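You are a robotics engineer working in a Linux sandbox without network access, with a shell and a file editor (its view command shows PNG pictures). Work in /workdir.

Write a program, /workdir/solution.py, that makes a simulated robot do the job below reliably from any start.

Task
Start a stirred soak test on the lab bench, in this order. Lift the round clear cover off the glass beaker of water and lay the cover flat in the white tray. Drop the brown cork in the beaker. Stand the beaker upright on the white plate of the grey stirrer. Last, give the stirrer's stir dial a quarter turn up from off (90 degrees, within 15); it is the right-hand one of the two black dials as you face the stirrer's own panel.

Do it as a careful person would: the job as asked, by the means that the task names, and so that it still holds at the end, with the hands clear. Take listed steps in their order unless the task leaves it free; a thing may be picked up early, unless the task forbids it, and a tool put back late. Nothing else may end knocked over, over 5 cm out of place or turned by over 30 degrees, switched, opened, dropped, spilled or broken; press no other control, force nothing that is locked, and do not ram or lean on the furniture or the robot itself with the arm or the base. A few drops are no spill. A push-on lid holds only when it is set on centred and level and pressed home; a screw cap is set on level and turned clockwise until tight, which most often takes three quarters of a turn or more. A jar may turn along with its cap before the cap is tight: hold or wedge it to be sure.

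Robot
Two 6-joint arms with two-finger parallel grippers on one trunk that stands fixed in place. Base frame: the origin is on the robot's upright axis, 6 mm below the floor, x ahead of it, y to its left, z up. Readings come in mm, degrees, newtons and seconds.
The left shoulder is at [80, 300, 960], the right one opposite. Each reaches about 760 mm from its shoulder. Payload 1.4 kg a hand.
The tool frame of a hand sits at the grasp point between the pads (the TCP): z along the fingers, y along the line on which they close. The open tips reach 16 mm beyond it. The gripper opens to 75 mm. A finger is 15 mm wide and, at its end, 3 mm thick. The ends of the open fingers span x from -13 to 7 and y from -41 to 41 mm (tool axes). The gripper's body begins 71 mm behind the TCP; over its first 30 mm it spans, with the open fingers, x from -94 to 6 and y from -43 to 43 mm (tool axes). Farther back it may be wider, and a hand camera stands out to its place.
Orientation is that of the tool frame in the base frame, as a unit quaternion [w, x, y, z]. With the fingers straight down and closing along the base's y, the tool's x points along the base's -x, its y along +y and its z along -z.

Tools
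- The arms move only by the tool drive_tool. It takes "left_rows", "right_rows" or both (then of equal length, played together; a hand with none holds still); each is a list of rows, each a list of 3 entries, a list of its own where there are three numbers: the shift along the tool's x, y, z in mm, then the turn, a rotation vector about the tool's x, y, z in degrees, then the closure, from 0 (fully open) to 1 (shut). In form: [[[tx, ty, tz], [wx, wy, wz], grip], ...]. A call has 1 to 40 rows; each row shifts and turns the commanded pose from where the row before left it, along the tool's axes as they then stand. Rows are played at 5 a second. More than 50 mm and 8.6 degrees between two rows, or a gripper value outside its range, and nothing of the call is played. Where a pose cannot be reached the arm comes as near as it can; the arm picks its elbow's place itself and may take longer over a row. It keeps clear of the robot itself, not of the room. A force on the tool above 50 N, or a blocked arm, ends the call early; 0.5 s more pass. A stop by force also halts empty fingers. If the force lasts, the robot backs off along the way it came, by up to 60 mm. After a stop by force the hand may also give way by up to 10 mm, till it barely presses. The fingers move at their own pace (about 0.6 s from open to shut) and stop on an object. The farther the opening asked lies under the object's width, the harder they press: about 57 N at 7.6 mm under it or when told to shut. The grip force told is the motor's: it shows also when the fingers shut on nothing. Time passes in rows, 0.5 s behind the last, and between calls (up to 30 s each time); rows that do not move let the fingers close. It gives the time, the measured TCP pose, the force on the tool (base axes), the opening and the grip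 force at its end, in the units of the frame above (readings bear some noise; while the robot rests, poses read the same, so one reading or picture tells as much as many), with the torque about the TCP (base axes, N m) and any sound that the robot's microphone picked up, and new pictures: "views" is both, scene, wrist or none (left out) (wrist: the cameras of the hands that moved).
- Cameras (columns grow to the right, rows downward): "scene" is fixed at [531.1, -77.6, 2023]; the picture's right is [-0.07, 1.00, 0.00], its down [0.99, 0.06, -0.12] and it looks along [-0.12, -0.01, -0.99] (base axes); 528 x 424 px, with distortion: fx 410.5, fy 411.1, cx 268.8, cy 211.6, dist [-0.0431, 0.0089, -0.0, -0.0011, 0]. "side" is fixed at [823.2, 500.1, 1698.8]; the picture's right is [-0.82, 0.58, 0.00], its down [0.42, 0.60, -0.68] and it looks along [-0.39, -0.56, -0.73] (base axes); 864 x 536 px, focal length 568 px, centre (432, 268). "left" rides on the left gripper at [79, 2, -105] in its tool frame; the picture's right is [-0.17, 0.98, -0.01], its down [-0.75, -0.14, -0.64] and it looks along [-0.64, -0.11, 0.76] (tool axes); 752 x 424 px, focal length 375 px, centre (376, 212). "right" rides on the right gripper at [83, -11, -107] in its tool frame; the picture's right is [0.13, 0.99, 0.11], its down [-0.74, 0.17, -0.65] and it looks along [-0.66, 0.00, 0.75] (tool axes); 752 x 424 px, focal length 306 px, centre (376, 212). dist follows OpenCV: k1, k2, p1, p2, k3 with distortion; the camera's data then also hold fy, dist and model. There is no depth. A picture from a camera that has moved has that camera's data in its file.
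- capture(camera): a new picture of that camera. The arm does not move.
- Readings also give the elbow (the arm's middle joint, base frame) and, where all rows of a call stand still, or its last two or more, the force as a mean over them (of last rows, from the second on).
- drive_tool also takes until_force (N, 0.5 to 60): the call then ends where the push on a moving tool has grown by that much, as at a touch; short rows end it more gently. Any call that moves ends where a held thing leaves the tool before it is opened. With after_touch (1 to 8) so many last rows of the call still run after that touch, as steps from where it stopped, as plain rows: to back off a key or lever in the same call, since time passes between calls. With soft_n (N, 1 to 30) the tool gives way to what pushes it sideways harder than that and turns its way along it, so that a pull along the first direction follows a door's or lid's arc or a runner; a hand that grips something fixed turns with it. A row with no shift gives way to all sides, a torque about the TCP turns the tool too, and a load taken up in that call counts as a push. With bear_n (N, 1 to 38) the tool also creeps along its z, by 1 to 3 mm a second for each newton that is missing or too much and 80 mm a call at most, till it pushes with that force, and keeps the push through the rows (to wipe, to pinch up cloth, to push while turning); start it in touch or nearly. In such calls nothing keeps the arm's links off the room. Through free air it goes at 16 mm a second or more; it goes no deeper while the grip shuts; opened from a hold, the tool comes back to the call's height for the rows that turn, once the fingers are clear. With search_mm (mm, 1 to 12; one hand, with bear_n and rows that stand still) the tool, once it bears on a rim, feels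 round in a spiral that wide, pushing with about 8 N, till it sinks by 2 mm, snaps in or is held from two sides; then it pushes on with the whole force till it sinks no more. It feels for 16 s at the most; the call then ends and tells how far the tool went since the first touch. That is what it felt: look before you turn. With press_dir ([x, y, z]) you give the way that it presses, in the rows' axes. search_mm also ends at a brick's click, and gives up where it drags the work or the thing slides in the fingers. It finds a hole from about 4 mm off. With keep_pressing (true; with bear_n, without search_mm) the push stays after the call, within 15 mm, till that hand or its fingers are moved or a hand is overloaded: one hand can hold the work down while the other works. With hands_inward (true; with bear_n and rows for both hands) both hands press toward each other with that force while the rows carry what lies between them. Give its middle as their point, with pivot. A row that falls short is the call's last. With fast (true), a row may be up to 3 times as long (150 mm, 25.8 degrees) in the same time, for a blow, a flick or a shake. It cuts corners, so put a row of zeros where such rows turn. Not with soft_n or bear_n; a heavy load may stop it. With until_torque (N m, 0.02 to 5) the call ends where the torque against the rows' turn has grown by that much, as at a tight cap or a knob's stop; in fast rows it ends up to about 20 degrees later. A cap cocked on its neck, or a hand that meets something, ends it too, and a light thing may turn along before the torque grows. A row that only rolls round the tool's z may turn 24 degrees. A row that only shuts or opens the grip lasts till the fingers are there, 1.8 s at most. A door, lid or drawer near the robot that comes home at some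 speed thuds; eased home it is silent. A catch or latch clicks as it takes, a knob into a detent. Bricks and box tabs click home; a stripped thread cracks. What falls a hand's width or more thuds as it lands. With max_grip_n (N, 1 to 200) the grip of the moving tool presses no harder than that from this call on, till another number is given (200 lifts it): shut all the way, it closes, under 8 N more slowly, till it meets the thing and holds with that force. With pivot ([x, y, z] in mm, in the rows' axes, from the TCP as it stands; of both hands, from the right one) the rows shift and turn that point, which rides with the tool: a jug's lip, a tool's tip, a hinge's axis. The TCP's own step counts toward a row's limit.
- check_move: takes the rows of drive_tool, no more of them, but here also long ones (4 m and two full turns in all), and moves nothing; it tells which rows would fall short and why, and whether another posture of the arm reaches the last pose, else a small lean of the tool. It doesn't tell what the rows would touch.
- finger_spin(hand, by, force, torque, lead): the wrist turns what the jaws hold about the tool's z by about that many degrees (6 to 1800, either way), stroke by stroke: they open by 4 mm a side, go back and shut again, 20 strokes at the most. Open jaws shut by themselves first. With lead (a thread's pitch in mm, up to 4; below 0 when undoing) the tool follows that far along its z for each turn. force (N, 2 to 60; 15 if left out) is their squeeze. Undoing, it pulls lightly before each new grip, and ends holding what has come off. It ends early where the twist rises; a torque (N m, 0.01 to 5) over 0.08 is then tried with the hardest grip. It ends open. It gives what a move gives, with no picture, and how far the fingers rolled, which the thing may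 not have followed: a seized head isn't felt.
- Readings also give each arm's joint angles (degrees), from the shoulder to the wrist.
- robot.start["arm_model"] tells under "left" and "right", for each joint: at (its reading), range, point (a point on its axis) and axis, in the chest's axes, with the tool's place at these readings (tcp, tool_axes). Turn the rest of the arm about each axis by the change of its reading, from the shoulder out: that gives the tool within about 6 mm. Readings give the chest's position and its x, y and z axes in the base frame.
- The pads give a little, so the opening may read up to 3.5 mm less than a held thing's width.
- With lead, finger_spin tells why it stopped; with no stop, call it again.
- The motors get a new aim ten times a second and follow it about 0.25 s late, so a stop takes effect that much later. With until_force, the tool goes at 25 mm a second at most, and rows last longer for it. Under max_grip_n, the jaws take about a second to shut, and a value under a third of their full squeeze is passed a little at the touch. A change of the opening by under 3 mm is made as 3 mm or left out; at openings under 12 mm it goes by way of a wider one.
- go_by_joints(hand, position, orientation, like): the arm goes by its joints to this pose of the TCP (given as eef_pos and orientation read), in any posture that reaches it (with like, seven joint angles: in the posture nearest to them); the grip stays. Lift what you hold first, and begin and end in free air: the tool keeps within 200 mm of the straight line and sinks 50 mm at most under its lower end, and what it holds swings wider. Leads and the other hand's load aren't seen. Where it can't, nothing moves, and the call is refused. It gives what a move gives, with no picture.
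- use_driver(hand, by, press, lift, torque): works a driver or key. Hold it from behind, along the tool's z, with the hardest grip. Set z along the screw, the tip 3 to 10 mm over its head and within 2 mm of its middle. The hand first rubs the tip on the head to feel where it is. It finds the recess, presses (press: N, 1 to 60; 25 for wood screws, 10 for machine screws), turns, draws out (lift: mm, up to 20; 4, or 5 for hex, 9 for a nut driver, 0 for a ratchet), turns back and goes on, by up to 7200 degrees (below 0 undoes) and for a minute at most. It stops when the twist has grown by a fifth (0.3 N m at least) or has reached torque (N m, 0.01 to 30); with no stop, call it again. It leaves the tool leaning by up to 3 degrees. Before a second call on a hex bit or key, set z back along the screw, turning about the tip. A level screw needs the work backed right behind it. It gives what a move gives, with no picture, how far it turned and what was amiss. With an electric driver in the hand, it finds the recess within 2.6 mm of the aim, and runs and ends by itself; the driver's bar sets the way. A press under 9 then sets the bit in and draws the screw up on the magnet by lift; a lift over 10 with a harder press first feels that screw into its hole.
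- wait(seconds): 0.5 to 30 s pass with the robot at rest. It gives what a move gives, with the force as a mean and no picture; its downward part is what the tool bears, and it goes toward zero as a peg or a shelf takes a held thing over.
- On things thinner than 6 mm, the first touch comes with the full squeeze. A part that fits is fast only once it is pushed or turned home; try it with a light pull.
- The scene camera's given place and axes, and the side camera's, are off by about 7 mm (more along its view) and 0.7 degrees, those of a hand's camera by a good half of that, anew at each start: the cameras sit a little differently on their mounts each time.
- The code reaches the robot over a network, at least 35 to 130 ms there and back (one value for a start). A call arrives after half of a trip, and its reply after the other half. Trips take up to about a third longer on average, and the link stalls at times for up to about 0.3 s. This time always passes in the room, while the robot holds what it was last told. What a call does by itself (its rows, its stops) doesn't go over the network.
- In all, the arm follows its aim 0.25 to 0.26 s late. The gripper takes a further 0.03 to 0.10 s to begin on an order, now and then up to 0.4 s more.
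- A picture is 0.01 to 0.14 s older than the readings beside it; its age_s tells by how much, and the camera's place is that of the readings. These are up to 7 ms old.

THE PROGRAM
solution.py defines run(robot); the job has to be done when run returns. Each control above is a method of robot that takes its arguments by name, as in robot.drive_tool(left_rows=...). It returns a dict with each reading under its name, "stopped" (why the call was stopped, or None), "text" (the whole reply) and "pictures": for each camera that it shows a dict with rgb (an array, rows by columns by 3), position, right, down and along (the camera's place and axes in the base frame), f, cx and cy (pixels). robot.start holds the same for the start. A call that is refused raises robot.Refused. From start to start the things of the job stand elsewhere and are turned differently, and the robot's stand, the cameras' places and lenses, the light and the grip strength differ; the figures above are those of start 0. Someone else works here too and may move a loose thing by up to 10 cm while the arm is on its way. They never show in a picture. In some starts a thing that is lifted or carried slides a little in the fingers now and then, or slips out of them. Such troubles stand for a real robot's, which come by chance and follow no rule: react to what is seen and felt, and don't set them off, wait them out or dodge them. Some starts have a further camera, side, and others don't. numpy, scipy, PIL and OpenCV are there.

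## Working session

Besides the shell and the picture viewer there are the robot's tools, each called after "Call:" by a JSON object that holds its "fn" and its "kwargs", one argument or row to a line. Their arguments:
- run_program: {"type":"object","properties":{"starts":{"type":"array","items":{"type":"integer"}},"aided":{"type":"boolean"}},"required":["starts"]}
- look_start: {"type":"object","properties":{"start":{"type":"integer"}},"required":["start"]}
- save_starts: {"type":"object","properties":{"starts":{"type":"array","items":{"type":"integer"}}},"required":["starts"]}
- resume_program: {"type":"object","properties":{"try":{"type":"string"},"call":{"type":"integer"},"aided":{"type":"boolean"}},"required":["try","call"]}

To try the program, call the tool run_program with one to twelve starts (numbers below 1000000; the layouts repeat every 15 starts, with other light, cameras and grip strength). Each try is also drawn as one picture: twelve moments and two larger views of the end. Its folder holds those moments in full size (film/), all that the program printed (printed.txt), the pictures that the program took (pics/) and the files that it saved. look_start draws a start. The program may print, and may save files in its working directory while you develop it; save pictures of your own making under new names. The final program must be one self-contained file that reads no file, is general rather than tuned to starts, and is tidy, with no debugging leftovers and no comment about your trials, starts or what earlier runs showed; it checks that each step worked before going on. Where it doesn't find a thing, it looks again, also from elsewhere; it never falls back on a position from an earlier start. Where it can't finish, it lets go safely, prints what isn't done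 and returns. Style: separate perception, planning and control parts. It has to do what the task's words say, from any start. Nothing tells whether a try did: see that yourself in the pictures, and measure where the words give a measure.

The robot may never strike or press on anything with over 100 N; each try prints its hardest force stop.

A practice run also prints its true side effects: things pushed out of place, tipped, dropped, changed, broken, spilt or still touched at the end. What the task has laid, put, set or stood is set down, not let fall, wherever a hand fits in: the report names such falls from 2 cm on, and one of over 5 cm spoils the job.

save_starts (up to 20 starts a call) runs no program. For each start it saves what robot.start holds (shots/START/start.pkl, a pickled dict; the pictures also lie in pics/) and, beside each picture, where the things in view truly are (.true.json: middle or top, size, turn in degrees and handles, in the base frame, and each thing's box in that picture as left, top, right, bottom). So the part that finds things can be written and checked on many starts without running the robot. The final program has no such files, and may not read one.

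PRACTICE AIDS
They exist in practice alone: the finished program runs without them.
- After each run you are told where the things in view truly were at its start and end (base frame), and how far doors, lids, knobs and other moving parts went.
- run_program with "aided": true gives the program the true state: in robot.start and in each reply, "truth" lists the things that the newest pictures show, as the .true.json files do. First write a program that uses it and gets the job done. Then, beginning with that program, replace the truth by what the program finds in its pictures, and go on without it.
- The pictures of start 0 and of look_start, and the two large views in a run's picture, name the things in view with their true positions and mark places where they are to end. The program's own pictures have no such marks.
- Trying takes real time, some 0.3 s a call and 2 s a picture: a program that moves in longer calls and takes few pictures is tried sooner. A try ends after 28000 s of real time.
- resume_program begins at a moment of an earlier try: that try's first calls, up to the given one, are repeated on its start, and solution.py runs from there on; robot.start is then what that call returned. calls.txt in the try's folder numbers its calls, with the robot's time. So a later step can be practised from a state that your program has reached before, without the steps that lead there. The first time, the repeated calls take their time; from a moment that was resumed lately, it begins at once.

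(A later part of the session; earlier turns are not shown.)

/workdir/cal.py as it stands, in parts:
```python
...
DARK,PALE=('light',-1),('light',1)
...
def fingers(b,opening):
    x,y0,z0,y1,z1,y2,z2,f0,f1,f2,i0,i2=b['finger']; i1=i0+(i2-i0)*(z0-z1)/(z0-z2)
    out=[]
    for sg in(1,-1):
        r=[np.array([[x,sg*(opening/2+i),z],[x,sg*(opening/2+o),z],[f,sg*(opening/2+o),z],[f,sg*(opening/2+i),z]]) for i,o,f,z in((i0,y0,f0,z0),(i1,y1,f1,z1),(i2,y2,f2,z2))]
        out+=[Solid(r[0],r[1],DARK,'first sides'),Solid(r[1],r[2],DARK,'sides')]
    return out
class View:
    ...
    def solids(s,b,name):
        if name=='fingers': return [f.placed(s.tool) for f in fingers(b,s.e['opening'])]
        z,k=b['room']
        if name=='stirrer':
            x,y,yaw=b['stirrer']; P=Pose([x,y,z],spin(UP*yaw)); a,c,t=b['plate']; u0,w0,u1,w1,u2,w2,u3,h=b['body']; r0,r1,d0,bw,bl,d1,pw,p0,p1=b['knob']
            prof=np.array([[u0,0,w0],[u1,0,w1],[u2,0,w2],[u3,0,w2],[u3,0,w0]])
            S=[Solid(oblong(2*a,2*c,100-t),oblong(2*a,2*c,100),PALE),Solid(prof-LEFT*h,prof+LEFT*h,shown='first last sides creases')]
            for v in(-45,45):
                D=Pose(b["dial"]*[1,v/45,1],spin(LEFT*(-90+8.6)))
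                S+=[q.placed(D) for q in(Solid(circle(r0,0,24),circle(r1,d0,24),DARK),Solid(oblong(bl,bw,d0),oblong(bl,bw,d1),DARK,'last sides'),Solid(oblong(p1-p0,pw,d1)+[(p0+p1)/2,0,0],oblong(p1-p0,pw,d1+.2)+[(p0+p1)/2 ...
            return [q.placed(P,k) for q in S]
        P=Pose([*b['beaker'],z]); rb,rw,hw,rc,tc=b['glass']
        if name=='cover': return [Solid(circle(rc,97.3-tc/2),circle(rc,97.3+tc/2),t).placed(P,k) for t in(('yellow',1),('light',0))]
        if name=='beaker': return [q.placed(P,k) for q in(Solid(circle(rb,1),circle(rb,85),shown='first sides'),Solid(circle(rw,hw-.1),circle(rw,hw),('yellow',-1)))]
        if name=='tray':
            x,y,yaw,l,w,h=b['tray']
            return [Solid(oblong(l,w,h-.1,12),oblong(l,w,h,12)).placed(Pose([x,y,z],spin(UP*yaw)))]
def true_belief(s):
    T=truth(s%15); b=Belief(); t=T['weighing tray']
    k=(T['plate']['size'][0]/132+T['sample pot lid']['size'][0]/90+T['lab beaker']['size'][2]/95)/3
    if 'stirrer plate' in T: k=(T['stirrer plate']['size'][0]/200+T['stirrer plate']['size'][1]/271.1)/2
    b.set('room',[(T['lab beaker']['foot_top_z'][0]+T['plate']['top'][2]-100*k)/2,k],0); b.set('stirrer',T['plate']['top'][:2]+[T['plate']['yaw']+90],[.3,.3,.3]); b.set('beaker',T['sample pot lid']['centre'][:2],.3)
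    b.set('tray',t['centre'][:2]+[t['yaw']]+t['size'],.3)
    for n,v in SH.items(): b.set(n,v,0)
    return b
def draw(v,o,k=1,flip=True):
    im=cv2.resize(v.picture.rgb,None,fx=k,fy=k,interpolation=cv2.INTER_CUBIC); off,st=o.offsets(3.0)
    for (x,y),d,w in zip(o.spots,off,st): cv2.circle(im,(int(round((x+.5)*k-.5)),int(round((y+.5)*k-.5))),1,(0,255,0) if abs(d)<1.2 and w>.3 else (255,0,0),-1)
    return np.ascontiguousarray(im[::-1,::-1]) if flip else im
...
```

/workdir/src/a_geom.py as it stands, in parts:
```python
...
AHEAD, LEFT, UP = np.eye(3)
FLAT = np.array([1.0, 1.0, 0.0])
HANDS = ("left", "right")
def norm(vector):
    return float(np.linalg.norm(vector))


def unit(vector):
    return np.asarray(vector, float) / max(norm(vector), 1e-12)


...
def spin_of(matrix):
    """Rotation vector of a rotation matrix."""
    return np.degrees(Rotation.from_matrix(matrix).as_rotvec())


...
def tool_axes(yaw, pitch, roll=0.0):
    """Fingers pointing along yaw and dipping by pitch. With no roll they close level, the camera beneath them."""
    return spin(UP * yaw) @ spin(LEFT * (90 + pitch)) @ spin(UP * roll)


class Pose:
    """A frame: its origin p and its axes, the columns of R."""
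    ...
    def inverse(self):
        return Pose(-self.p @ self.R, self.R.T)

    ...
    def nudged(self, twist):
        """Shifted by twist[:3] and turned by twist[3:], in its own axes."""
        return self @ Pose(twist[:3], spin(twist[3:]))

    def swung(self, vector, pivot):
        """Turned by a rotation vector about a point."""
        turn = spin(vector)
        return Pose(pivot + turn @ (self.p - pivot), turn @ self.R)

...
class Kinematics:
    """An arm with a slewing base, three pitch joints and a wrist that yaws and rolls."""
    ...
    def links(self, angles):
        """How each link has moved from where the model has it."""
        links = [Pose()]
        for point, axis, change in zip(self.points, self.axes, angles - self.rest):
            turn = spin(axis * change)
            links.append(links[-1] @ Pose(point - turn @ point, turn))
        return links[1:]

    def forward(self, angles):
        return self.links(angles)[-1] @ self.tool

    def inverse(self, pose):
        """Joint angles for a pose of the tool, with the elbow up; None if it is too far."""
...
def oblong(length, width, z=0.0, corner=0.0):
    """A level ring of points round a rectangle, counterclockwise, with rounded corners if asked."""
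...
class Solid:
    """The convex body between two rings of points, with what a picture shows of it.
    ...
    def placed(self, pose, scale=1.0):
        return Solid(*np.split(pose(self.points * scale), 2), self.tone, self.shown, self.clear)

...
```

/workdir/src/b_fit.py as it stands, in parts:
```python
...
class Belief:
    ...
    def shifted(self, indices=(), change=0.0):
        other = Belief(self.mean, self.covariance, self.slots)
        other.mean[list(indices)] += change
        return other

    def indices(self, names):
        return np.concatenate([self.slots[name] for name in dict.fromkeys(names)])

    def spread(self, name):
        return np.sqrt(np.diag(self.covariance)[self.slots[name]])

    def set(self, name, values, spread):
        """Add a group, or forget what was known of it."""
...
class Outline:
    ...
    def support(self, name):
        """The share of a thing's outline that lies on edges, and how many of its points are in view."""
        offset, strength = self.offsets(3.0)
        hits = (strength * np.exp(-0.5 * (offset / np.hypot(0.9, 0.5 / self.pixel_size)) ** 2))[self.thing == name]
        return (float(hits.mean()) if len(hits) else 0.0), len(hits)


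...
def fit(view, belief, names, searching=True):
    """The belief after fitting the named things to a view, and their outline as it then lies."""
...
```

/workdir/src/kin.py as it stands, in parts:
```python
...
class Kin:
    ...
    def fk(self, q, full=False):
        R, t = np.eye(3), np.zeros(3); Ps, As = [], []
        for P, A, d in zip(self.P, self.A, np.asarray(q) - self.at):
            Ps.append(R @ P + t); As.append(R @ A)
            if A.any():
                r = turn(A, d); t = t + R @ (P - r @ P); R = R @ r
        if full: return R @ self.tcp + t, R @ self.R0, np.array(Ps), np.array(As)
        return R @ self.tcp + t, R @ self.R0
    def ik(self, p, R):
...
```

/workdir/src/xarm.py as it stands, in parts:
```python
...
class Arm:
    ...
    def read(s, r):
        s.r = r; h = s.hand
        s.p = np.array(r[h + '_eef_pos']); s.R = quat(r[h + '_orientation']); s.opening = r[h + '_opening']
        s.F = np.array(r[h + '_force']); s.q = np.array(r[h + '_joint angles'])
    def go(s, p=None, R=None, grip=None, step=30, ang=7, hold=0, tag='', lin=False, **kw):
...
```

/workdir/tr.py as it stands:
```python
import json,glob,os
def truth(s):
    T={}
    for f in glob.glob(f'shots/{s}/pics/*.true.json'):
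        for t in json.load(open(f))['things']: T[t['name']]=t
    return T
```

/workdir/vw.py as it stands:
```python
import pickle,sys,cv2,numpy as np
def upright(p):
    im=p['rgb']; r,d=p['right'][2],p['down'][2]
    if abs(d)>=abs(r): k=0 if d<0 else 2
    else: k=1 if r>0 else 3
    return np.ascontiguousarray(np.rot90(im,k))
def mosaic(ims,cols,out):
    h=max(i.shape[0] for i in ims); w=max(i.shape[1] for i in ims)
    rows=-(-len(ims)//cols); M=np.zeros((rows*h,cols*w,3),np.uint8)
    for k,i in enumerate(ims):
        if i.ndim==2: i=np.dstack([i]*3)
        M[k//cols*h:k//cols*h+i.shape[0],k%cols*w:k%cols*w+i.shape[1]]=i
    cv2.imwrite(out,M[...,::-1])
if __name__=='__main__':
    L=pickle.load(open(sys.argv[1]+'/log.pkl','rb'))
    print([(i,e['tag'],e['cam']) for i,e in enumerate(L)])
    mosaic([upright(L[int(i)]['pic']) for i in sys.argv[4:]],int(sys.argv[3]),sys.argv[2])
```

View /workdir/v/a.png

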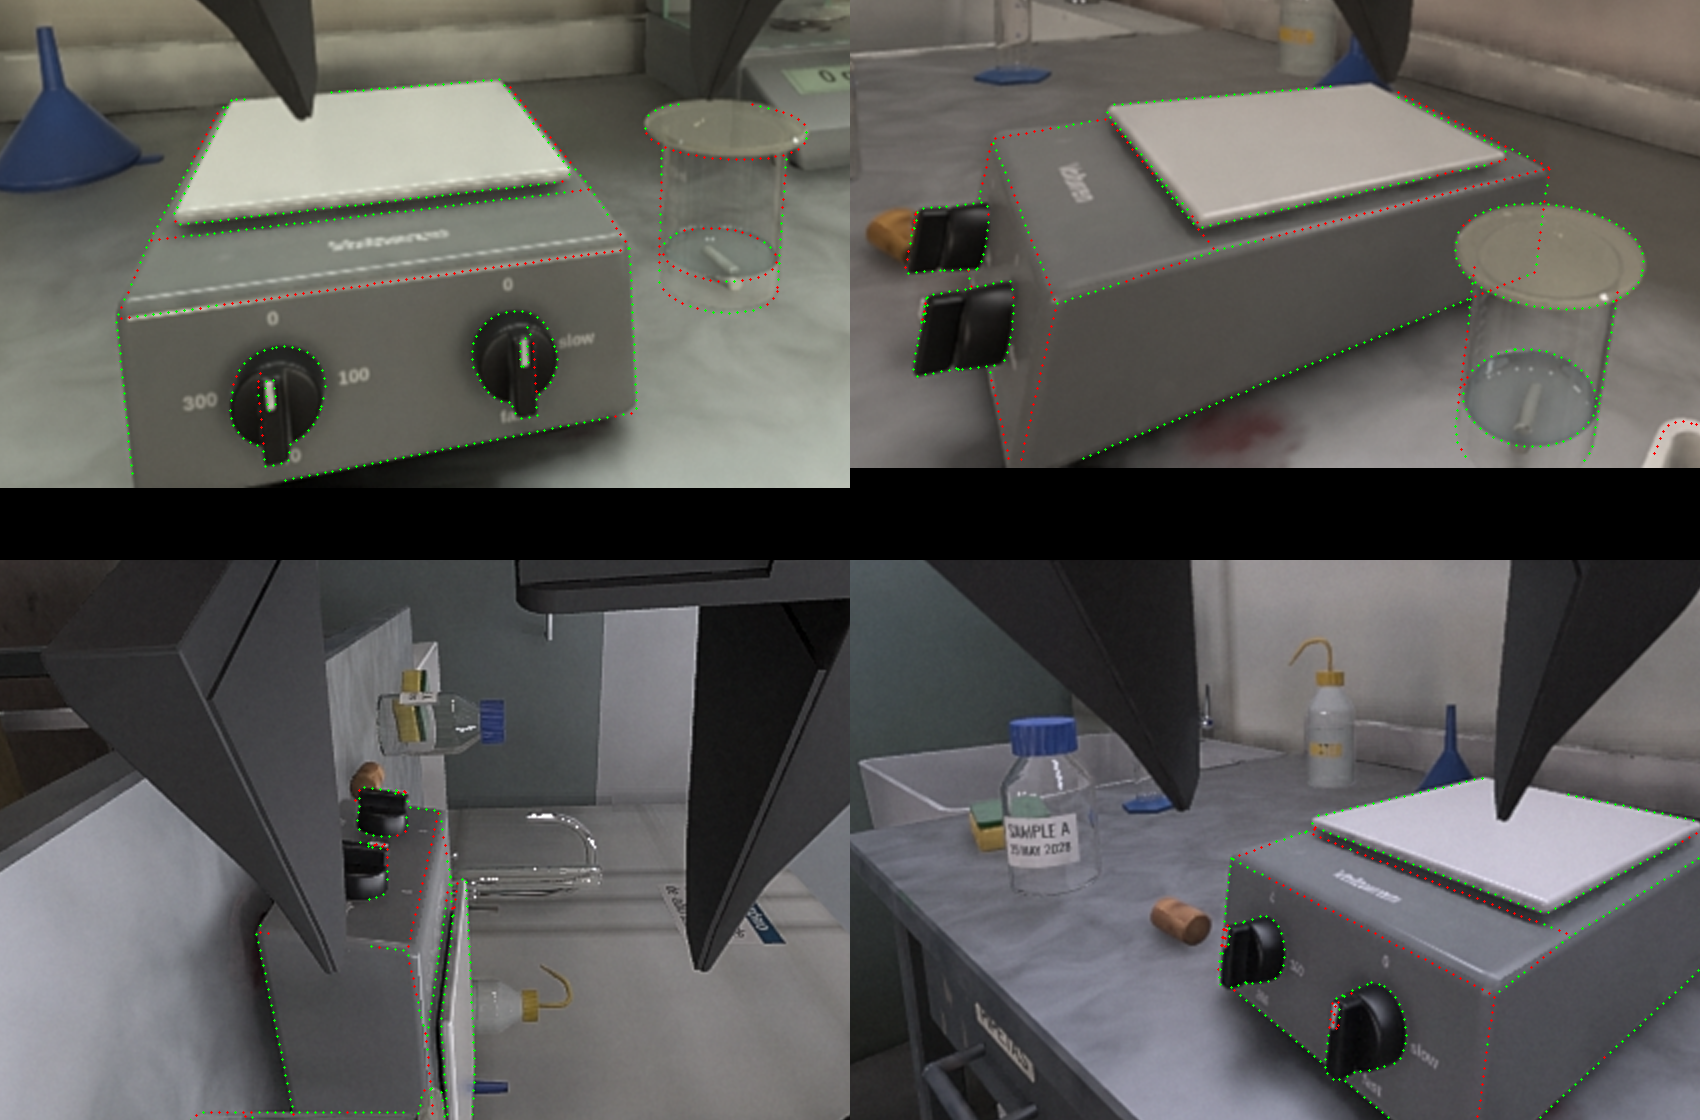

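```bash
cd /workdir; export OMP_NUM_THREADS=1; python3 - <<'E'
import pickle,numpy as np
s=open('cal.py').read()
s=s.replace("u0,w0,u1,w1,u2,w2,u3,h=b['body']","u0,w0,u1,w1,w2,u3,h=b['body']").replace("[u2,0,w2],","").replace(",shown='first last sides creases')",")").replace("a,c,t=b['plate']","a,c,t,t2=b['plate']").replace("Solid(oblong(2*a,2*c,100-t),oblong(2*a,2*c,100),PALE)","Solid(oblong(2*a,2*a,100-t),oblong(2*c,2*c,100-t2),PALE)")
open('cal.py','w').write(s)
SH=pickle.load(open('sh.pkl','rb')); SH['body']=np.array([-151,10,-139,83,83,119,99.3]); SH['plate']=np.array([88,87.5,5.8,.3]); pickle.dump(SH,open('sh.pkl','wb'))
E
cat > cal2.py <<'E'
from cal import *
import os,multiprocessing as mp
cv2.setNumThreads(0)
E=[(s,e) for s in(0,2,3,5,9,11) for e in pickle.load(open(f'runs/004_start{s}/log.pkl','rb'))]+[(0,e) for e in pickle.load(open('runs/003_start0/log.pkl','rb'))]
free=['plate','dial','body','knob','glass']
SH.update(pickle.load(open('sh.pkl','rb')))
def one(i):
    s,e=E[i]
    v=View(e); v.free=(free if sd else [])+['stirrer','beaker','tray']; b=true_belief(s); b.set('cam',np.zeros(6),[10]*3+[2.5 if v.hand else .5]*3)
    for n in free: b.set(n,SH[n],sd)
    c,o=fit(v,b,['stirrer','cover','beaker','tray']); q,n=o.support('stirrer')
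    if n<100 or q<.4: return
    ix=b.indices(free); I=np.linalg.inv(c.covariance[np.ix_(ix,ix)]); k=c.slots['cam']
    return q,I-np.eye(len(ix))/(sd**2+1e-12),I@(c.mean-b.mean)[ix],dict(s=s,tag=e['tag'],cam=e['cam'],q=e['q'],p=e['p'],R=e['R'],cp=v.picture.pose.p,cR=v.picture.pose.R,x=c['cam'],C=c.covariance[np.ix_(k,k)],sup=q,n=n)
for sd in [1,.7,.4,0]:
    with mp.Pool(2) as P: R=[r for r in P.map(one,range(len(E))) if r]
    if sd:
        b=true_belief(0); ix=b.indices(free); b=b.shifted(ix,np.linalg.solve(sum(r[1] for r in R)+np.eye(len(ix))/4,sum(r[2] for r in R)))
        for n in free: SH[n]=b[n]
    print(len(R),np.mean([r[0] for r in R]),{n:SH[n] for n in free},flush=True)
pickle.dump(SH,open('sh.pkl','wb')); pickle.dump([r[3] for r in R],open('cams.pkl','wb'))
E
time python3 cal2.py
cat > cal4.py <<'E'
from cal import *
from scipy.optimize import least_squares
R=pickle.load(open('cams.pkl','rb'))
for s in(0,2,3,5,9,11):
  d=pickle.load(open(f'shots/{s}/start.pkl','rb'))
  for h in HANDS:
    K=Kinematics(d['arm_model'][h],np.array(d['chest position'])); V=[r for r in R if r['s']==s and r['cam']==h and r['sup']>.55 and r['n']>150]
    if len(V)<6: continue
    def res(x,raw=False):
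        o=[]
        for r in V:
            q=r['q'][K.used]; tool=Pose(r['p'],r['R']); cam=Pose(r['cp'],r['cR'])
            pred=(K.forward(q+x[:6])@K.forward(q).inverse()@cam).nudged(x[6:12]); e=pred.inverse()@cam.nudged(r['x']); e=np.r_[e.p,spin_of(e.R)]
            o.append(e if raw else np.linalg.solve(np.linalg.cholesky(r['C']+np.diag([1,1,1,.05,.05,.05])),e))
        return np.array(o) if raw else np.r_[np.ravel(o),x[:6]/2,x[6:9]/2.5,x[9:12]/.25]
    x=least_squares(res,np.zeros(12),loss='soft_l1').x
    print(s,h,len(V),x,'rms',np.sqrt((res(x,True)**2).mean(0)))
    if s==0 and h=='right':
        for r,e in zip(V,res(x,True)):
            cam=Pose(r['cp'],r['cR']); tool=Pose(r['p'],r['R']); t=cam.nudged(r['x'])@cam.nudged(x[6:]).inverse()@tool
            print('   ',r['tag'],r['q'][K.used].round(),'tcp',t.p-tool.p,'rot(tool)',spin_of(tool.R.T@t.R),'res',e)
E
python3 cal4.py
```

```text
138 0.8117684453128634 {'plate': array([87.43, 87.77,  6.43,  1.05]), 'dial': array([-147.99,   45.29,   48.18]), 'body': array([-150.85,    9.44, -138.83,   84.99,   83.17,  118.21,   99.16]), 'knob': array([16.71, 15.78, 12.53,  7.59, 30.58, 24.65,  2.81,  5.07, 15.48]), 'glass': array([34.6 , 32.87, 19.5 , 44.39,  4.34])}
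139 0.823397512930153 {'plate': array([87.12, 87.91,  6.68,  1.27]), 'dial': array([-147.88,   45.29,   48.05]), 'body': array([-150.75,    9.31, -138.72,   86.12,   83.53,  118.21,   99.05]), 'knob': array([16.69, 15.78, 12.58,  7.59, 30.63, 24.64,  2.8 ,  4.97, 15.39]), 'glass': array([34.6 , 32.84, 19.49, 44.38,  4.29])}
139 0.8226795843233451 {'plate': array([87.  , 87.92,  6.73,  1.28]), 'dial': array([-147.89,   45.27,   48.04]), 'body': array([-150.73,    9.29, -138.88,   86.39,   84.07,  118.26,   99.01]), 'knob': array([16.67, 15.79, 12.58,  7.56, 30.69, 24.64,  2.8 ,  4.89, 15.33]), 'glass': array([34.61, 32.84, 19.46, 44.37,  4.3 ])}
138 0.812567373253154 {'plate': array([87.  , 87.92,  6.73,  1.28]), 'dial': array([-147.89,   45.27,   48.04]), 'body': array([-150.73,    9.29, -138.88,   86.39,   84.07,  118.26,   99.01]), 'knob': array([16.67, 15.79, 12.58,  7.56, 30.69, 24.64,  2.8 ,  4.89, 15.33]), 'glass': array([34.61, 32.84, 19.46, 44.37,  4.3 ])}
0 left 12 [ 0.64 -1.87  1.77 -1.96  0.78  3.97 -2.21 -1.69 -0.14 -0.1  -0.43 -0.26] rms [1.49 2.32 1.66 0.22 0.2  0.08]
0 right 20 [ 0.95  0.25 -0.37  1.66  2.54 -1.09 -0.97  1.92 -2.26  0.11  0.07  0.04] rms [1.53 1.04 0.7  0.23 0.24 0.14]
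    over [29.  7. 51. 82. 90.  0.] tcp [-4.32 -5.38 -2.74] rot(tool) [ 1.9   1.29 -1.82] res [ 0.02 -0.8  -1.35 -0.23 -0.04  0.05]
    over2 [29. 22. 42. 78. 90.  0.] tcp [-3.54 -4.49 -2.38] rot(tool) [ 1.99  1.38 -1.84] res [-0.82 -0.12 -0.21 -0.13 -0.08  0.02]
    r90 [16. 13. 60. 67. 68. 65.] tcp [-2.92 -0.26 -6.25] rot(tool) [ 2.46 -0.77 -1.73] res [ 0.13  0.84  0.13  0.18  0.32 -0.42]
    r-90 [ 42.  13.  61.  67. 113. -64.] tcp [-3.21 -3.18  1.24] rot(tool) [-0.1   1.94 -2.37] res [ 0.19 -1.3  -0.18 -0.28 -0.12 -0.03]
    aboveb [15. 31. 32. 66. 90.  0.] tcp [-4.65  1.06 -5.6 ] rot(tool) [ 1.71  1.44 -1.89] res [ 2.01 -1.19  0.28 -0.12  0.15 -0.06]
    nearb [14. 17. 67. 52. 90.  0.] tcp [-5.82  0.35 -3.97] rot(tool) [ 2.02  1.64 -1.74] res [ 2.66  0.02 -0.86  0.13 -0.13 -0.04]
    aboveb2 [14. 24. 40. 68. 90.  0.] tcp [-4.62 -0.59 -4.06] rot(tool) [ 1.74  1.27 -1.83] res [ 0.91 -0.61 -0.06 -0.27  0.06  0.01]
    side [ 22.  -1. 112.  -6.  97. -88.] tcp [-1.24 -0.46 -4.71] rot(tool) [-1.49  1.7  -1.59] res [ 0.78 -1.29  0.32  0.01  0.05  0.03]
    side2 [ 24.  -9. 150. -50. 100. -90.] tcp [-1.21 -0.04 -4.98] rot(tool) [-1.82  1.88 -1.61] res [-0.69  1.22  0.11  0.23  0.41  0.06]
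    side [ 22.  -2. 113.  -6.  97. -88.] tcp [-2.02  1.48 -4.16] rot(tool) [-1.4   1.5  -1.73] res [-0.03  0.21  1.23 -0.16  0.04 -0.16]
    d0 [35. 26. 40. 73. 90. -0.] tcp [-3.01 -4.28 -3.45] rot(tool) [ 2.03  1.37 -1.95] res [-0.85 -0.91  0.19 -0.17 -0.06 -0.14]
    d1 [35. 26. 62. 62. 90. -0.] tcp [-2.36 -4.03 -1.75] rot(tool) [ 2.06  1.76 -1.86] res [-1.34  0.73  1.    0.22 -0.02  0.07]
    d2 [ 27.  -2. 123.  -5.  83.  86.] tcp [-1.07  0.26 -8.15] rot(tool) [ 1.85 -0.96 -1.65] res [-1.4   0.74  0.16  0.59  0.18 -0.32]
    d0 [35. 27. 39. 74. 90.  0.] tcp [-3.01 -4.18 -3.74] rot(tool) [ 1.95  1.37 -1.81] res [-0.78 -1.05  0.24 -0.14 -0.08  0.01]
    over [11.  6. 67. 77. 89. -2.] tcp [-2.3  -6.61  0.93] rot(tool) [ 1.7   1.83 -2.07] res [-4.96  2.47  0.75  0.15  0.37  0.1 ]
    b1 [14. 34. 32. 78. 90.  0.] tcp [-5.77 -1.72 -1.38] rot(tool) [ 2.16  1.41 -1.64] res [ 0.73  0.98 -1.03 -0.06 -0.32  0.11]
    b2 [14. 34. 32. 78. 90.  0.] tcp [-5.79 -1.85 -2.07] rot(tool) [ 2.16  1.51 -1.64] res [ 0.7   0.54 -0.88  0.05 -0.3   0.11]
    b3 [14. 34. 49. 61. 90.  0.] tcp [-5.98 -1.29 -0.85] rot(tool) [ 2.38  1.5  -1.51] res [ 1.03  1.66 -1.41  0.07 -0.55  0.05]
    b4 [ 22.  -4. 117.   7.  97. -85.] tcp [-2.59 -1.05 -2.55] rot(tool) [-1.31  2.04 -1.71] res [ 0.15 -0.    0.17  0.2  -0.03  0.08]
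    b5 [ 24.   5. 145. -60.  99. -90.] tcp [-0.82 -0.09 -4.9 ] rot(tool) [-1.79  2.06 -1.55] res [-1.03  0.78 -0.21  0.41  0.4   0.07]
2 left 11 [ 0.23  0.8  -0.92  1.81  0.82  0.87 -0.62 -2.04  0.86  0.25  0.36  0.2 ] rms [1.11 2.04 0.48 0.25 0.15 0.16]
3 right 15 [-0.5   0.39 -0.44  1.35 -1.08  1.73 -0.97 -0.83 -5.85  0.22 -0.11 -0.05] rms [0.93 1.51 0.89 0.25 0.13 0.14]
5 right 13 [ 0.05  1.34 -1.14  3.3   0.54  2.24  1.64 -0.62 -3.67  0.22 -0.11 -0.12] rms [2.65 2.8  1.53 0.32 0.24 0.33]
9 left 10 [  0.41  -0.12   0.59  -1.52   0.06  -0.33  -0.99  -1.46 -12.98  -0.11  -0.13  -0.06] rms [1.46 1.31 1.39 0.15 0.16 0.29]
9 right 14 [ 0.88 -0.64  0.98 -1.75  1.25  0.98  0.07  0.97 -2.69  0.53 -0.07 -0.01] rms [1.76 1.55 0.63 0.18 0.18 0.16]
11 left 9 [-0.54  0.5  -0.28  0.55 -0.69  0.56 -0.22 -3.53  1.99  0.25  0.45  0.23] rms [1.44 2.3  1.36 0.33 0.2  0.18]
11 right 14 [ 0.37 -1.34  1.7  -2.56 -0.04  1.52 -2.99  0.56  1.96 -0.05 -0.39 -0.07] rms [2.34 1.4  0.91 0.18 0.21 0.14]
real	2m23.994s
user	4m37.424s
sys	0m3.295s
```

```bash
cd /workdir; export OMP_NUM_THREADS=1; cat > cal5.py <<'E'
from cal import *
import os,multiprocessing as mp
cv2.setNumThreads(0)
def quat(q): return Rotation.from_quat([q[1], q[2], q[3], q[0]]).as_matrix()
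E=[(s,e) for s in(0,2,3,5,9,11) for e in pickle.load(open(f'runs/004_start{s}/log.pkl','rb')) if e['tag'] in('abovep','aboveb2')]
for s in range(20):
    d=pickle.load(open(f'shots/{s}/start.pkl','rb'))
    E+=[(s,dict(pic=d['pictures'][h],cam=h,p=d[h+'_eef_pos'],R=quat(d[h+'_orientation']),opening=75,tag='start')) for h in HANDS]
free=['finger']
SH.update(pickle.load(open('sh.pkl','rb')))
def one(i):
    s,e=E[i]
    v=View(e); v.screens=['fingers']; v.free=(free if sd else []); b=true_belief(s); b.set('cam',np.zeros(6),[3,3,5]+[.25]*3)
    for n in free: b.set(n,SH[n],sd*np.array([1,1,1,1,1,1,1,2,3,5,1,1]))
    c,o=fit(v,b,['fingers']); q,n=o.support('fingers')
    ix=b.indices(free); I=np.linalg.inv(c.covariance[np.ix_(ix,ix)]); k=c.slots['cam']
    return q,I-np.linalg.inv(b.covariance[np.ix_(ix,ix)]),I@(c.mean-b.mean)[ix],c['cam'],draw(v,o) if i in(0,12,30,41) else None
for sd in [2,1.5,1,.7,0]:
    with mp.Pool(2) as P: R=P.map(one,range(len(E)))
    if sd:
        b=true_belief(0); ix=b.indices(free); b=b.shifted(ix,np.linalg.solve(sum(r[1] for r in R)+np.eye(len(ix))/9,sum(r[2] for r in R)))
        for n in free: SH[n]=b[n]
    print(len(R),np.mean([r[0] for r in R]),{n:SH[n] for n in free},flush=True)
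pickle.dump(SH,open('sh.pkl','wb'))
for (s,e),r in sorted(zip(E,R),key=lambda t:(t[0][0],t[0][1]['cam'])):
    if s in(0,2,3,5,9,11) and e['tag']!='aboveb2': print(s,e['cam'],e['tag'],round(r[0],2),r[3])
A=np.array([r[3] for r in R[-40:]]); print(A.mean(0),A.std(0),min(r[0] for r in R))
mosaic([r[4] for r in R if r[4] is not None],2,'v/a.png')
E
time python3 cal5.py
```

```text
58 0.6883734128833464 {'finger': array([  6.16,   1.95,  12.61,   6.73, -12.93,  22.12, -49.72,  -6.04, -30.39, -62.51,  -0.68,   2.78])}
58 0.6999570483252322 {'finger': array([  7.41,   1.29,  10.35,   5.88, -14.68,  19.48, -47.09,  -4.26, -27.84, -55.33,  -1.36,   1.55])}
58 0.7064579936757628 {'finger': array([  8.53,   0.72,   8.34,   5.3 , -16.53,  17.92, -46.51,  -2.83, -26.1 , -51.37,  -1.91,   0.79])}
58 0.7088279704731953 {'finger': array([  9.58,   0.23,   6.86,   4.79, -17.82,  16.7 , -46.11,  -1.6 , -24.64, -48.33,  -2.38,   0.2 ])}
58 0.707854993220714 {'finger': array([  9.58,   0.23,   6.86,   4.79, -17.82,  16.7 , -46.11,  -1.6 , -24.64, -48.33,  -2.38,   0.2 ])}
0 left abovep 0.95 [-1.82 -1.75  4.37  0.02 -0.11 -0.26]
0 left start 0.6 [-1.81 -1.22  4.13 -0.01 -0.13 -0.3 ]
0 right abovep 0.94 [-0.47  2.37 -3.49 -0.05  0.03  0.17]
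0 right start 0.7 [-0.48  2.73 -3.41 -0.05  0.01  0.  ]
2 left abovep 0.93 [-0.31 -1.08  0.92  0.04  0.13  0.46]
2 left start 0.76 [-0.32 -1.2   0.71  0.06  0.16  0.36]
2 right start 0.55 [ 0.19  0.82  1.7  -0.01 -0.03 -0.11]
3 left start 0.24 [-2.02 -0.71  1.88  0.02 -0.04  0.02]
3 right abovep 0.96 [-0.83  0.   -4.92 -0.01 -0.03  0.01]
3 right start 0.74 [-0.84  0.   -5.13  0.    0.    0.04]
5 left start 0.26 [-0.02 -3.38  2.52  0.06  0.02  0.06]
5 right abovep 0.93 [ 1.23  0.7  -6.91 -0.04  0.06  0.19]
5 right start 0.63 [ 1.76  0.02 -6.8  -0.03  0.05  0.12]
9 left abovep 0.92 [-1.33 -2.41 -4.86 -0.04 -0.04 -0.28]
9 left start 0.42 [-1.29 -1.87 -5.89  0.04 -0.02 -0.16]
9 right abovep 0.74 [ 0.15 -0.4   2.85  0.05 -0.03 -0.09]
9 right start 0.57 [-0.39 -0.42  2.63  0.01  0.03 -0.01]
11 left abovep 0.94 [ 0.35 -2.96  5.13  0.06  0.12  0.15]
11 left start 0.52 [ 0.73 -2.92  5.49  0.09  0.08  0.12]
11 right abovep 0.9 [-2.3   0.4   7.99 -0.01 -0.14 -0.18]
11 right start 0.59 [-2.23  0.62  8.06  0.06 -0.1  -0.17]
[-0.17  0.57  0.27 -0.   -0.   -0.01] [1.73 1.98 4.75 0.05 0.07 0.14] 0.19220079307972215
real	0m23.027s
user	0m39.021s
sys	0m2.256s
```

View /workdir/v/a.png

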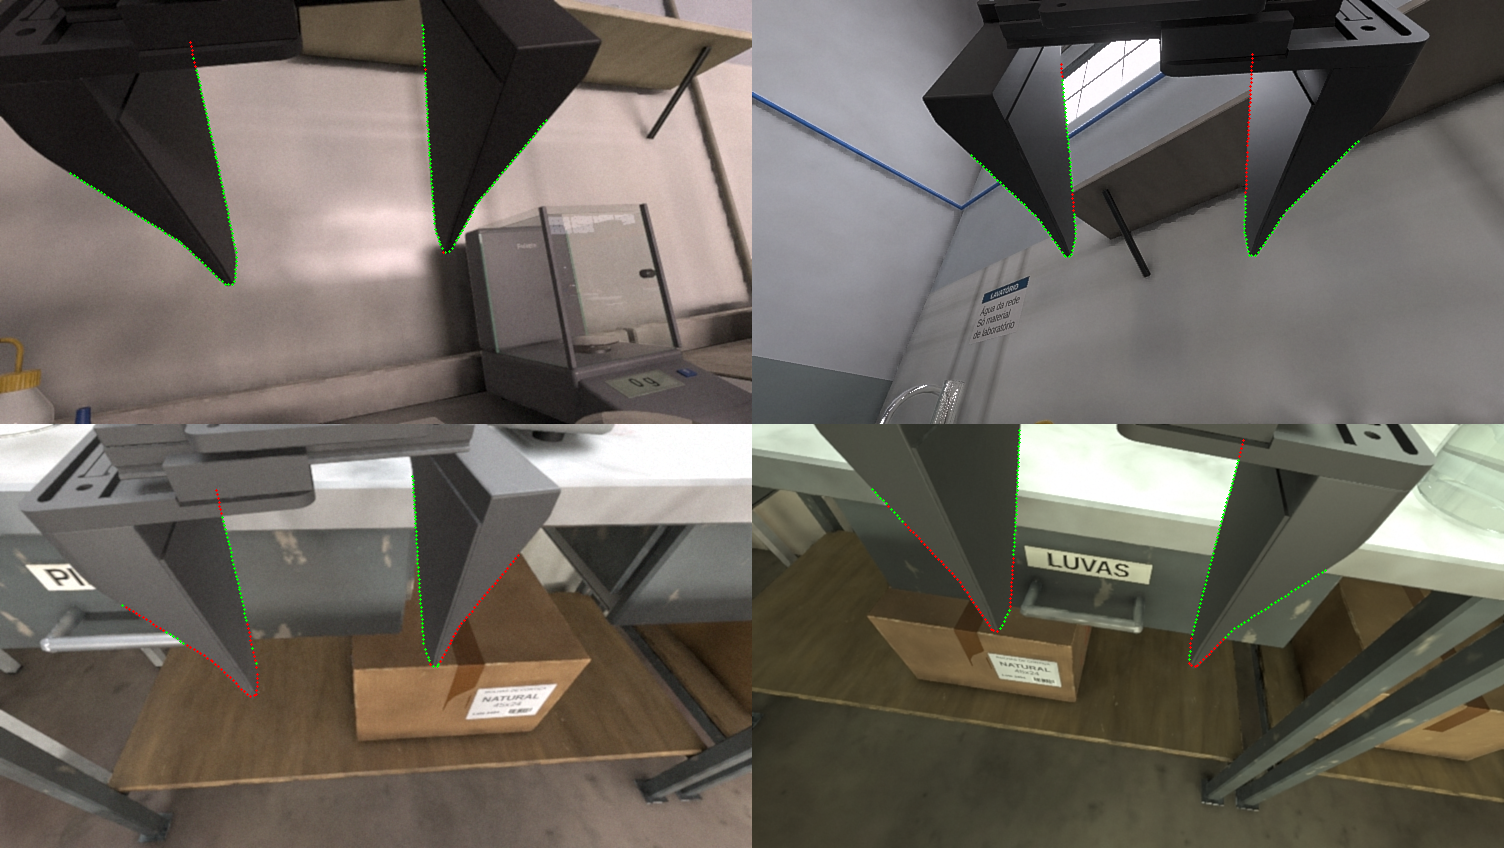

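```bash
cd /workdir; export OMP_NUM_THREADS=1; cat > cal6.py <<'E'
from cal import *
import os,multiprocessing as mp
cv2.setNumThreads(0)
SH.update(pickle.load(open('sh.pkl','rb'))); SH['finger']=np.array([7,2.6,15,6.9,-11,23,-50,-7,-30,-50,0,3.5])
class V2(View):
    def __init__(s,e,K): View.__init__(s,e); s.K=K; s.q=e['q'][K.used]; s.f0=s.picture.focal.copy(); s.c0=s.picture.centre.copy(); s.rel=K.forward(s.q).inverse()@s.tool; s.mount=s.tool.inverse()@s.picture.pose
    def true(s,b): return (s.K.forward(s.q+b['joints'])@s.rel).nudged(b['cam'])+b['base']
    def camera(s,b):
        s.picture.focal=s.f0*(1+b['lens'][0]/100); s.picture.centre=s.c0+b['lens'][1:]
        return (s.true(b)@s.mount).nudged(b['mount'])
    def groups(s,names): return ['cam','joints','mount','lens','base']+s.free
    def solids(s,b,name):
        if name=='fingers': return [f.placed(s.true(b)) for f in fingers(b,s.e['opening'])]
        return View.solids(s,b,name)
def one(a):
    s,h=a; d=pickle.load(open(f'shots/{s}/start.pkl','rb')); K=Kinematics(d['arm_model'][h],np.array(d['chest position']))
    L=pickle.load(open(f'runs/004_start{s}/log.pkl','rb'))+(pickle.load(open('runs/003_start0/log.pkl','rb')) if s==0 else [])
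    b=true_belief(s); b.set('joints',np.zeros(6),[.7,1.2,1.2,2,1.5,2]); b.set('mount',np.zeros(6),[2,2,5,.25,.25,.25]); b.set('lens',np.zeros(3),[1.5,3,3]); b.set('base',np.zeros(3),3)
    if a==(0,'right'): b.set('finger',SH['finger'],[1,1,2,1,2,2,2,2,3,.1,1,1])
    sup=[]
    for e in L:
        if e['cam']!=h: continue
        v=V2(e,K); v.screens=['stirrer','fingers']; v.free=['stirrer','beaker','tray']+['finger']*(a==(0,'right')); b.set('cam',np.zeros(6),[.7]*3+[.15]*3)
        b,o=fit(v,b,['stirrer','cover','beaker','fingers']); sup.append([o.support('stirrer')[0],o.support('fingers')[0],*abs(b['cam'])])
    print(s,h,*[f'{n} {b[n]}' for n in('joints','mount','lens','base')],b.spread('lens'),np.mean(sup,0))
    return b['finger']
SH['finger']=one((0,'right')); print(SH['finger']); pickle.dump(SH,open('sh.pkl','wb'))
with mp.Pool(2) as P: P.map(one,[(0,'left'),(2,'left'),(3,'right'),(5,'right'),(9,'left'),(9,'right'),(11,'left'),(11,'right')])
E
time python3 cal6.py
```

```text
0 right joints [ 0.81  0.11 -0.17  1.72  2.5  -1.15] mount [-1.24  1.88 -5.5   0.03 -0.    0.05] lens [ 0.01 -0.4  -0.28] base [ 2.8   3.14 -0.28] [0.13 0.31 0.43] [0.79 0.74 0.35 0.48 0.32 0.06 0.08 0.07]
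[  6.95   2.73  13.56   7.39 -12.86  20.33 -44.05  -5.7  -28.1  -50.03   0.09   1.54]
2 left joints [ 0.23  0.44 -0.53  1.82  0.84  1.23] mount [-0.25 -1.66 -1.35  0.15  0.09  0.67] lens [-0.13 -0.02  0.91] base [ 3.62  0.58 -0.75] [0.2  0.63 0.66] [0.85 0.82 0.29 0.43 0.25 0.05 0.05 0.07]
3 right joints [-0.35  0.16 -0.25  1.41 -0.94  1.99] mount [-1.74 -1.13 -7.04  0.1  -0.02 -0.12] lens [-0.27 -0.37  0.12] base [ 2.73 -1.04 -0.12] [0.17 0.38 0.51] [0.8  0.85 0.33 0.26 0.21 0.04 0.07 0.04]
9 left joints [-0.18  0.7  -0.09 -1.67 -0.33 -1.36] mount [-1.79 -3.67 -6.75  0.1   0.24 -0.36] lens [-0.61 -0.26 -1.1 ] base [-8.67 -1.98  3.9 ] [0.21 0.58 0.62] [0.82 0.82 0.37 0.41 0.32 0.05 0.07 0.09]
11 left joints [-0.11  0.56  0.03  0.31 -0.11  1.  ] mount [-0.35 -3.58  4.31  0.19  0.24  0.21] lens [-0.69 -0.67  0.15] base [0.84 1.04 2.28] [0.21 0.53 0.61] [0.77 0.81 0.33 0.26 0.28 0.04 0.09 0.08]
0 left joints [ 0.51  0.28  0.13 -2.48  0.76  3.55] mount [-1.57 -2.81  3.41  0.05 -0.37 -0.37] lens [-0.55 -0.   -1.27] base [-11.39   3.82   4.23] [0.18 0.51 0.66] [0.7  0.83 0.36 0.49 0.19 0.06 0.05 0.05]
5 right joints [ 1.01 -0.12  0.43  3.28  1.5   2.96] mount [ 1.13 -0.22 -8.69 -0.07  0.11  0.18] lens [-0.39  0.57  0.93] base [12.43 -4.93 -0.41] [0.17 0.4  0.55] [0.77 0.84 0.61 0.3  0.47 0.07 0.1  0.07]
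9 right joints [ 0.3   0.02  0.4  -1.84  0.83  0.73] mount [ 0.09 -0.37  0.41  0.43 -0.09 -0.06] lens [ 0.03 -0.24  0.75] base [-7.76  0.01  2.84] [0.18 0.47 0.64] [0.78 0.83 0.4  0.31 0.23 0.06 0.05 0.06]
11 right joints [ 0.15 -0.16  0.75 -2.85 -0.29  1.44] mount [-2.4  -0.51  6.97  0.03 -0.34 -0.21] lens [ 0.04 -0.23 -0.46] base [-8.75 -3.02  4.42] [0.17 0.43 0.58] [0.83 0.74 0.3  0.52 0.27 0.07 0.06 0.05]
real	0m42.019s
user	1m6.966s
sys	0m0.525s
```

```bash
cd /workdir; export OMP_NUM_THREADS=1; cat > cal7.py <<'E'
from cal import *
from scipy.optimize import minimize
R=pickle.load(open('cams.pkl','rb'))
M={(0,'right'):[-1.2,1.9,-5.5],(2,'left'):[-.25,-1.66,-1.35],(3,'right'):[-1.7,-1.1,-7],(9,'left'):[-1.8,-3.7,-7.2],(11,'left'):[-.35,-3.6,3.8],(0,'left'):[-1.6,-2.8,3],(5,'right'):[1.1,-.2,-9],(9,'right'):[.1,-.4,.4],(11,'right'):[-2.4,-.5,7]}
G=['j1','j2','j3','j4','j5','j6','tw4','tw5','tw6','base','tool','mp','mr','sagz','sagp','l1','l2','w']
D=[]
for (s,h),m in M.items():
    d=pickle.load(open(f'shots/{s}/start.pkl','rb')); K=Kinematics(d['arm_model'][h],np.array(d['chest position'])); V=[r for r in R if r['s']==s and r['cam']==h and r['sup']>.6 and r['n']>150]
    A=[];y=[];C=[]
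    for r in V:
        q=r['q'][K.used]; tool=Pose(r['p'],r['R']); cam=Pose(r['cp'],r['cR']); rel=K.forward(q).inverse()@tool; mt=tool.inverse()@cam
        rr=(norm((tool.p-K.base)[:2])-450)/100; side=np.cross(UP,unit((tool.p-K.base)*FLAT)); Ls=K.links(q); P=[l(p) for l,p in zip(Ls,K.points)]
        def f(x):
            t=K.forward(q+x[:6])@rel; t=Pose(t.p,(K.forward(q+x[:6]+np.r_[0,0,0,x[6:9]])@rel).R)+x[9:12]; t=t.nudged(np.r_[x[12:15],0,0,0])+UP*rr*x[21]+unit(P[2]-P[1])*x[23]+unit(P[3]-P[2])*x[24]+Ls[3].R@x[25:28]; t=t.swung(side*rr*x[22],t.p)
            e=(t@mt).nudged(x[15:21]+np.r_[m,0,0,0]).inverse()@cam.nudged(r['x']); return np.r_[e.p,spin_of(e.R)]
        e=f(np.zeros(28)); y.append(e); A.append(np.array([(e-f(v*.01))/.01 for v in np.eye(28)]).T); C.append(r['C'])
    from scipy.linalg import block_diag
    D.append((np.vstack(A),np.concatenate(y),block_diag(*C)))
rep=[1]*9+[3,3,3,3,1,1,1,1,3]
def parts(t):
    sd=np.exp(t); return np.diag(np.repeat(sd[:18],rep)**2),sd[18:]
def nll(t):
    S,n=parts(t); o=0
    for A,y,C in D:
        Kk=A@S@A.T+C*n[0]**2+np.diag(np.tile([n[1]]*3+[n[2]]*3,len(y)//6)**2); o+=.5*y@np.linalg.solve(Kk,y)+.5*np.linalg.slogdet(Kk)[1]
    return o
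r=minimize(nll,np.zeros(21),method='L-BFGS-B',bounds=[(-4,3)]*21)
print(r.fun,dict(zip(G+['C','np','nr'],np.exp(r.x).round(2).tolist())))
S,n=parts(r.x)
for (A,y,C),k in zip(D,M):
    Kk=A@S@A.T+C*n[0]**2+np.diag(np.tile([n[1]]*3+[n[2]]*3,len(y)//6)**2); x=S@A.T@np.linalg.solve(Kk,y); print(k,x[np.diag(S)>.01].round(1),np.sqrt(((y-A@x).reshape(-1,6)**2).mean(0)))
E
time python3 cal7.py
```

```text
-30.636107292770483 {'j1': 0.52, 'j2': 0.02, 'j3': 0.31, 'j4': 2.02, 'j5': 1.07, 'j6': 1.88, 'tw4': 0.02, 'tw5': 0.02, 'tw6': 0.02, 'base': 5.21, 'tool': 0.15, 'mp': 0.15, 'mr': 0.28, 'sagz': 0.96, 'sagp': 0.13, 'l1': 1.24, 'l2': 0.72, 'w': 0.02, 'C': 1.11, 'np': 0.61, 'nr': 0.12}
(0, 'right') [ 0.8 -0.   1.6  2.4 -1.3  3.   2.5 -0.4 -0.1 -0.  -0.  -0.   0.1  0.   0.1 -0.1  0.1 -0.5 -0.  -0.3  0.5] [1.64 1.19 0.72 0.22 0.24 0.13]
(2, 'left') [-0.  -0.1  1.9  0.7  0.9  5.4 -2.2 -0.9 -0.  -0.   0.  -0.  -0.   0.   0.2  0.2  0.3 -0.4  0.1  0.2  0.2] [1.28 1.07 0.42 0.18 0.16 0.13]
(3, 'right') [-0.3 -0.1  1.3 -1.   2.   2.5 -1.6 -1.6 -0.   0.  -0.   0.   0.1  0.   0.2  0.  -0.2 -0.8 -0.   0.7  0.2] [0.88 1.69 0.83 0.26 0.16 0.12]
(9, 'left') [-0.4  0.2 -1.3 -0.5 -1.3 -7.8 -3.6  0.6 -0.   0.  -0.   0.1  0.  -0.   0.   0.2 -0.3 -1.7  0.1  1.1  0.5] [1.15 0.98 0.56 0.08 0.1  0.17]
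(11, 'left') [-0.1  0.1  0.6 -0.3  0.7  1.   2.7 -1.8  0.1  0.   0.   0.  -0.1 -0.   0.3  0.5 -0.  -0.5  0.2  1.1  0.3] [0.93 2.07 1.06 0.27 0.13 0.23]
(0, 'left') [  0.3  -0.1  -2.    0.7   3.4 -12.3   2.1   2.1  -0.    0.   -0.    0.    0.   -0.   -0.1  -0.4  -0.6  -0.5   0.1   0.5   0.5] [0.95 0.71 1.13 0.12 0.18 0.06]
(5, 'right') [ 1.1  0.2  3.4  1.3  3.  10.5 -7.3 -1.4 -0.   0.  -0.   0.   0.  -0.   0.1  0.  -0.1  0.4  0.1  1.8  1.1] [1.13 1.56 1.27 0.22 0.24 0.18]
(9, 'right') [ 0.2  0.4 -1.8  0.7  0.8 -7.8  0.8  2.7 -0.   0.  -0.   0.   0.   0.   0.6 -0.1 -0.2 -0.8 -0.   0.7 -0.3] [0.85 1.03 0.6  0.17 0.11 0.07]
(11, 'right') [ -0.1   0.6  -2.8  -0.4   1.3 -10.7  -0.1   6.9   0.   -0.   -0.   -0.   -0.   -0.   -0.   -0.4  -0.2  -1.    0.   -0.2  -0.1] [1.57 0.96 0.76 0.16 0.17 0.1 ]
real	0m3.693s
user	0m3.389s
sys	0m0.052s
```

```bash
cd /workdir
cat > src/x3.py <<'E'
def run(robot):
    out = open('out.txt', 'w'); globals()['print'] = lambda *a: (out.write(' '.join(map(str, a)) + '\n'), out.flush())
    np.set_printoptions(precision=2, suppress=True, linewidth=200)
    a = Arm(robot, 'right')
    a.go([290, -300, 1010], lin=True); a.go([400, -300, 1150], tool_axes(0, 40))
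    def rep(tag):
        print('##', tag, 'dq', np.delete(a.K.ik(a.p, a.R) - a.K.ik(a.cp, a.cR), 2), 'q', np.delete(a.q, 2), 'ik-q', np.delete(a.K.ik(a.p, a.R) - a.q, 2).round(1), 'err', a.p - a.cp, 'F', a.F)
    for P, R in (([600, -150, 1120], tool_axes(14, 0, -90)), ([730, -150, 1100], tool_axes(14, 12, 0))):
        a.go(P, R); rep('arrive')
        q0 = a.K.ik(a.cp, a.cR); u = np.array([1, 1, 0, 1, 1, 1, 1.])
        for d in (.3, .6, .9, 1.2, 1.5, 1.8, 1.9, 2.0, 1.7, 1.4, 1.1, .8, .5, .2, -.1, -.4, -3, 0):
            a.go(*a.K.fk(q0 - u * d), step=5); rep(d)
        a.go(hold=10); rep('hold')
E
cat src/kin.py src/xarm.py src/x3.py > solution.py
```

```text
(no output)
```

Call:
{"fn": "run_program", "kwargs": {
  "starts": [1],
  "aided": true
}}

```text
start 1: the program ran to its end; ended at 60 s after 42 calls; force stops 0; side effects: none; picture: runs/005_start1/film.png
truly, at the start (base frame, mm): sample pot lid middle [658.0, -138.0, 933.0], turned -169.0 degrees; white weighing tray top [531.0, -255.0, 843.0], turned 80.0 degrees; agglomerate cork middle [584.0, 228.0, 851.0], turned -180.0 degrees; lab beaker middle [660.0, -138.0, 885.0], turned -169.0 degrees; plate top [695.0, 48.0, 935.0], turned -102.0 degrees; stirrer plate stir dial middle [539.0, 36.0, 887.0], turned to 0.0 degrees (shut 0.0, open 180.0); weighing tray middle [531.0, -255.0, 853.0], turned 80.0 degrees; lab bottle middle [567.0, 391.0, 907.0], turned -90.0 degrees; cap middle [567.0, 391.0, 967.0], turned -90.0 degrees; stirrer plate heat dial middle [557.0, 120.0, 887.0], turned to 270.0 degrees (shut 270.0, open 0.0); water jug middle [613.0, -507.0, 906.0], turned -35.0 degrees; wet bench right drawer middle [653.0, -283.0, 731.0], slid to 0.0 (shut 0.0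, open 317.0); wet bench left drawer middle [652.0, 319.0, 731.0], slid to 0.0 (shut 0.0, open 317.0); sponge middle [598.0, 564.0, 855.0]; stirrer plate middle [680.0, 51.0, 887.0], turned -102.0 degrees; measuring cylinder middle [775.0, 507.0, 959.0], turned 171.0 degrees
truly, at the end (base frame, mm): sample pot lid middle [658.0, -138.0, 933.0], turned -169.0 degrees; white weighing tray top [531.0, -255.0, 843.0], turned 80.0 degrees; agglomerate cork middle [584.0, 228.0, 851.0], turned -180.0 degrees; lab beaker middle [660.0, -138.0, 885.0], turned -169.0 degrees; plate top [695.0, 48.0, 935.0], turned -102.0 degrees; stirrer plate stir dial middle [539.0, 36.0, 887.0], turned to 0.0 degrees (shut 0.0, open 180.0); lab bottle middle [567.0, 391.0, 907.0], turned -90.0 degrees; cap middle [567.0, 391.0, 967.0], turned -90.0 degrees; stirrer plate heat dial middle [557.0, 120.0, 887.0], turned to 270.0 degrees (shut 270.0, open 0.0); stirrer plate middle [680.0, 51.0, 887.0], turned -102.0 degrees; wet bench left drawer middle [652.0, 319.0, 731.0], slid to 0.0 (shut 0.0, open 317.0); weighing tray middle [531.0, -255.0, 853.0], turned 80.0 degrees; sponge middle [598.0, 564.0, 855.0]; lab balance tare button middle [844.0, -431.0, 898.0], slid to -0.0 (shut 0.0, open 2.0); balance pan middle [966.0, -385.0, 928.0], turned -135.0 degrees; wet bench right drawer middle [653.0, -283.0, 731.0], slid to 0.0 (shut 0.0, open 317.0)
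truly, parts that move: stirrer plate stir dial turns from 0 (shut) to 180 (open) degrees: 0 at the start, 0 to 0 on the way, 0 at the end; stirrer plate heat dial turns from 270 (shut) to 0 (open) degrees: 270 at the start, 270 to 270 on the way, 270 at the end; wet bench right drawer slides from 0 (shut) to 317 (open) mm: 0 at the start, 0 to 0 on the way, 0 at the end; wet bench left drawer slides from 0 (shut) to 317 (open) mm: 0 at the start, 0 to 0 on the way, 0 at the end; lab balance tare button slides from 0 (shut) to 2 (open) mm: -0 at the start, -0 to -0 on the way, -0 at the end; lab balance side door slides from 0 (shut) to 103 (open) mm: 0 at the start, 0 to 0 on the way, 0 at the end
```

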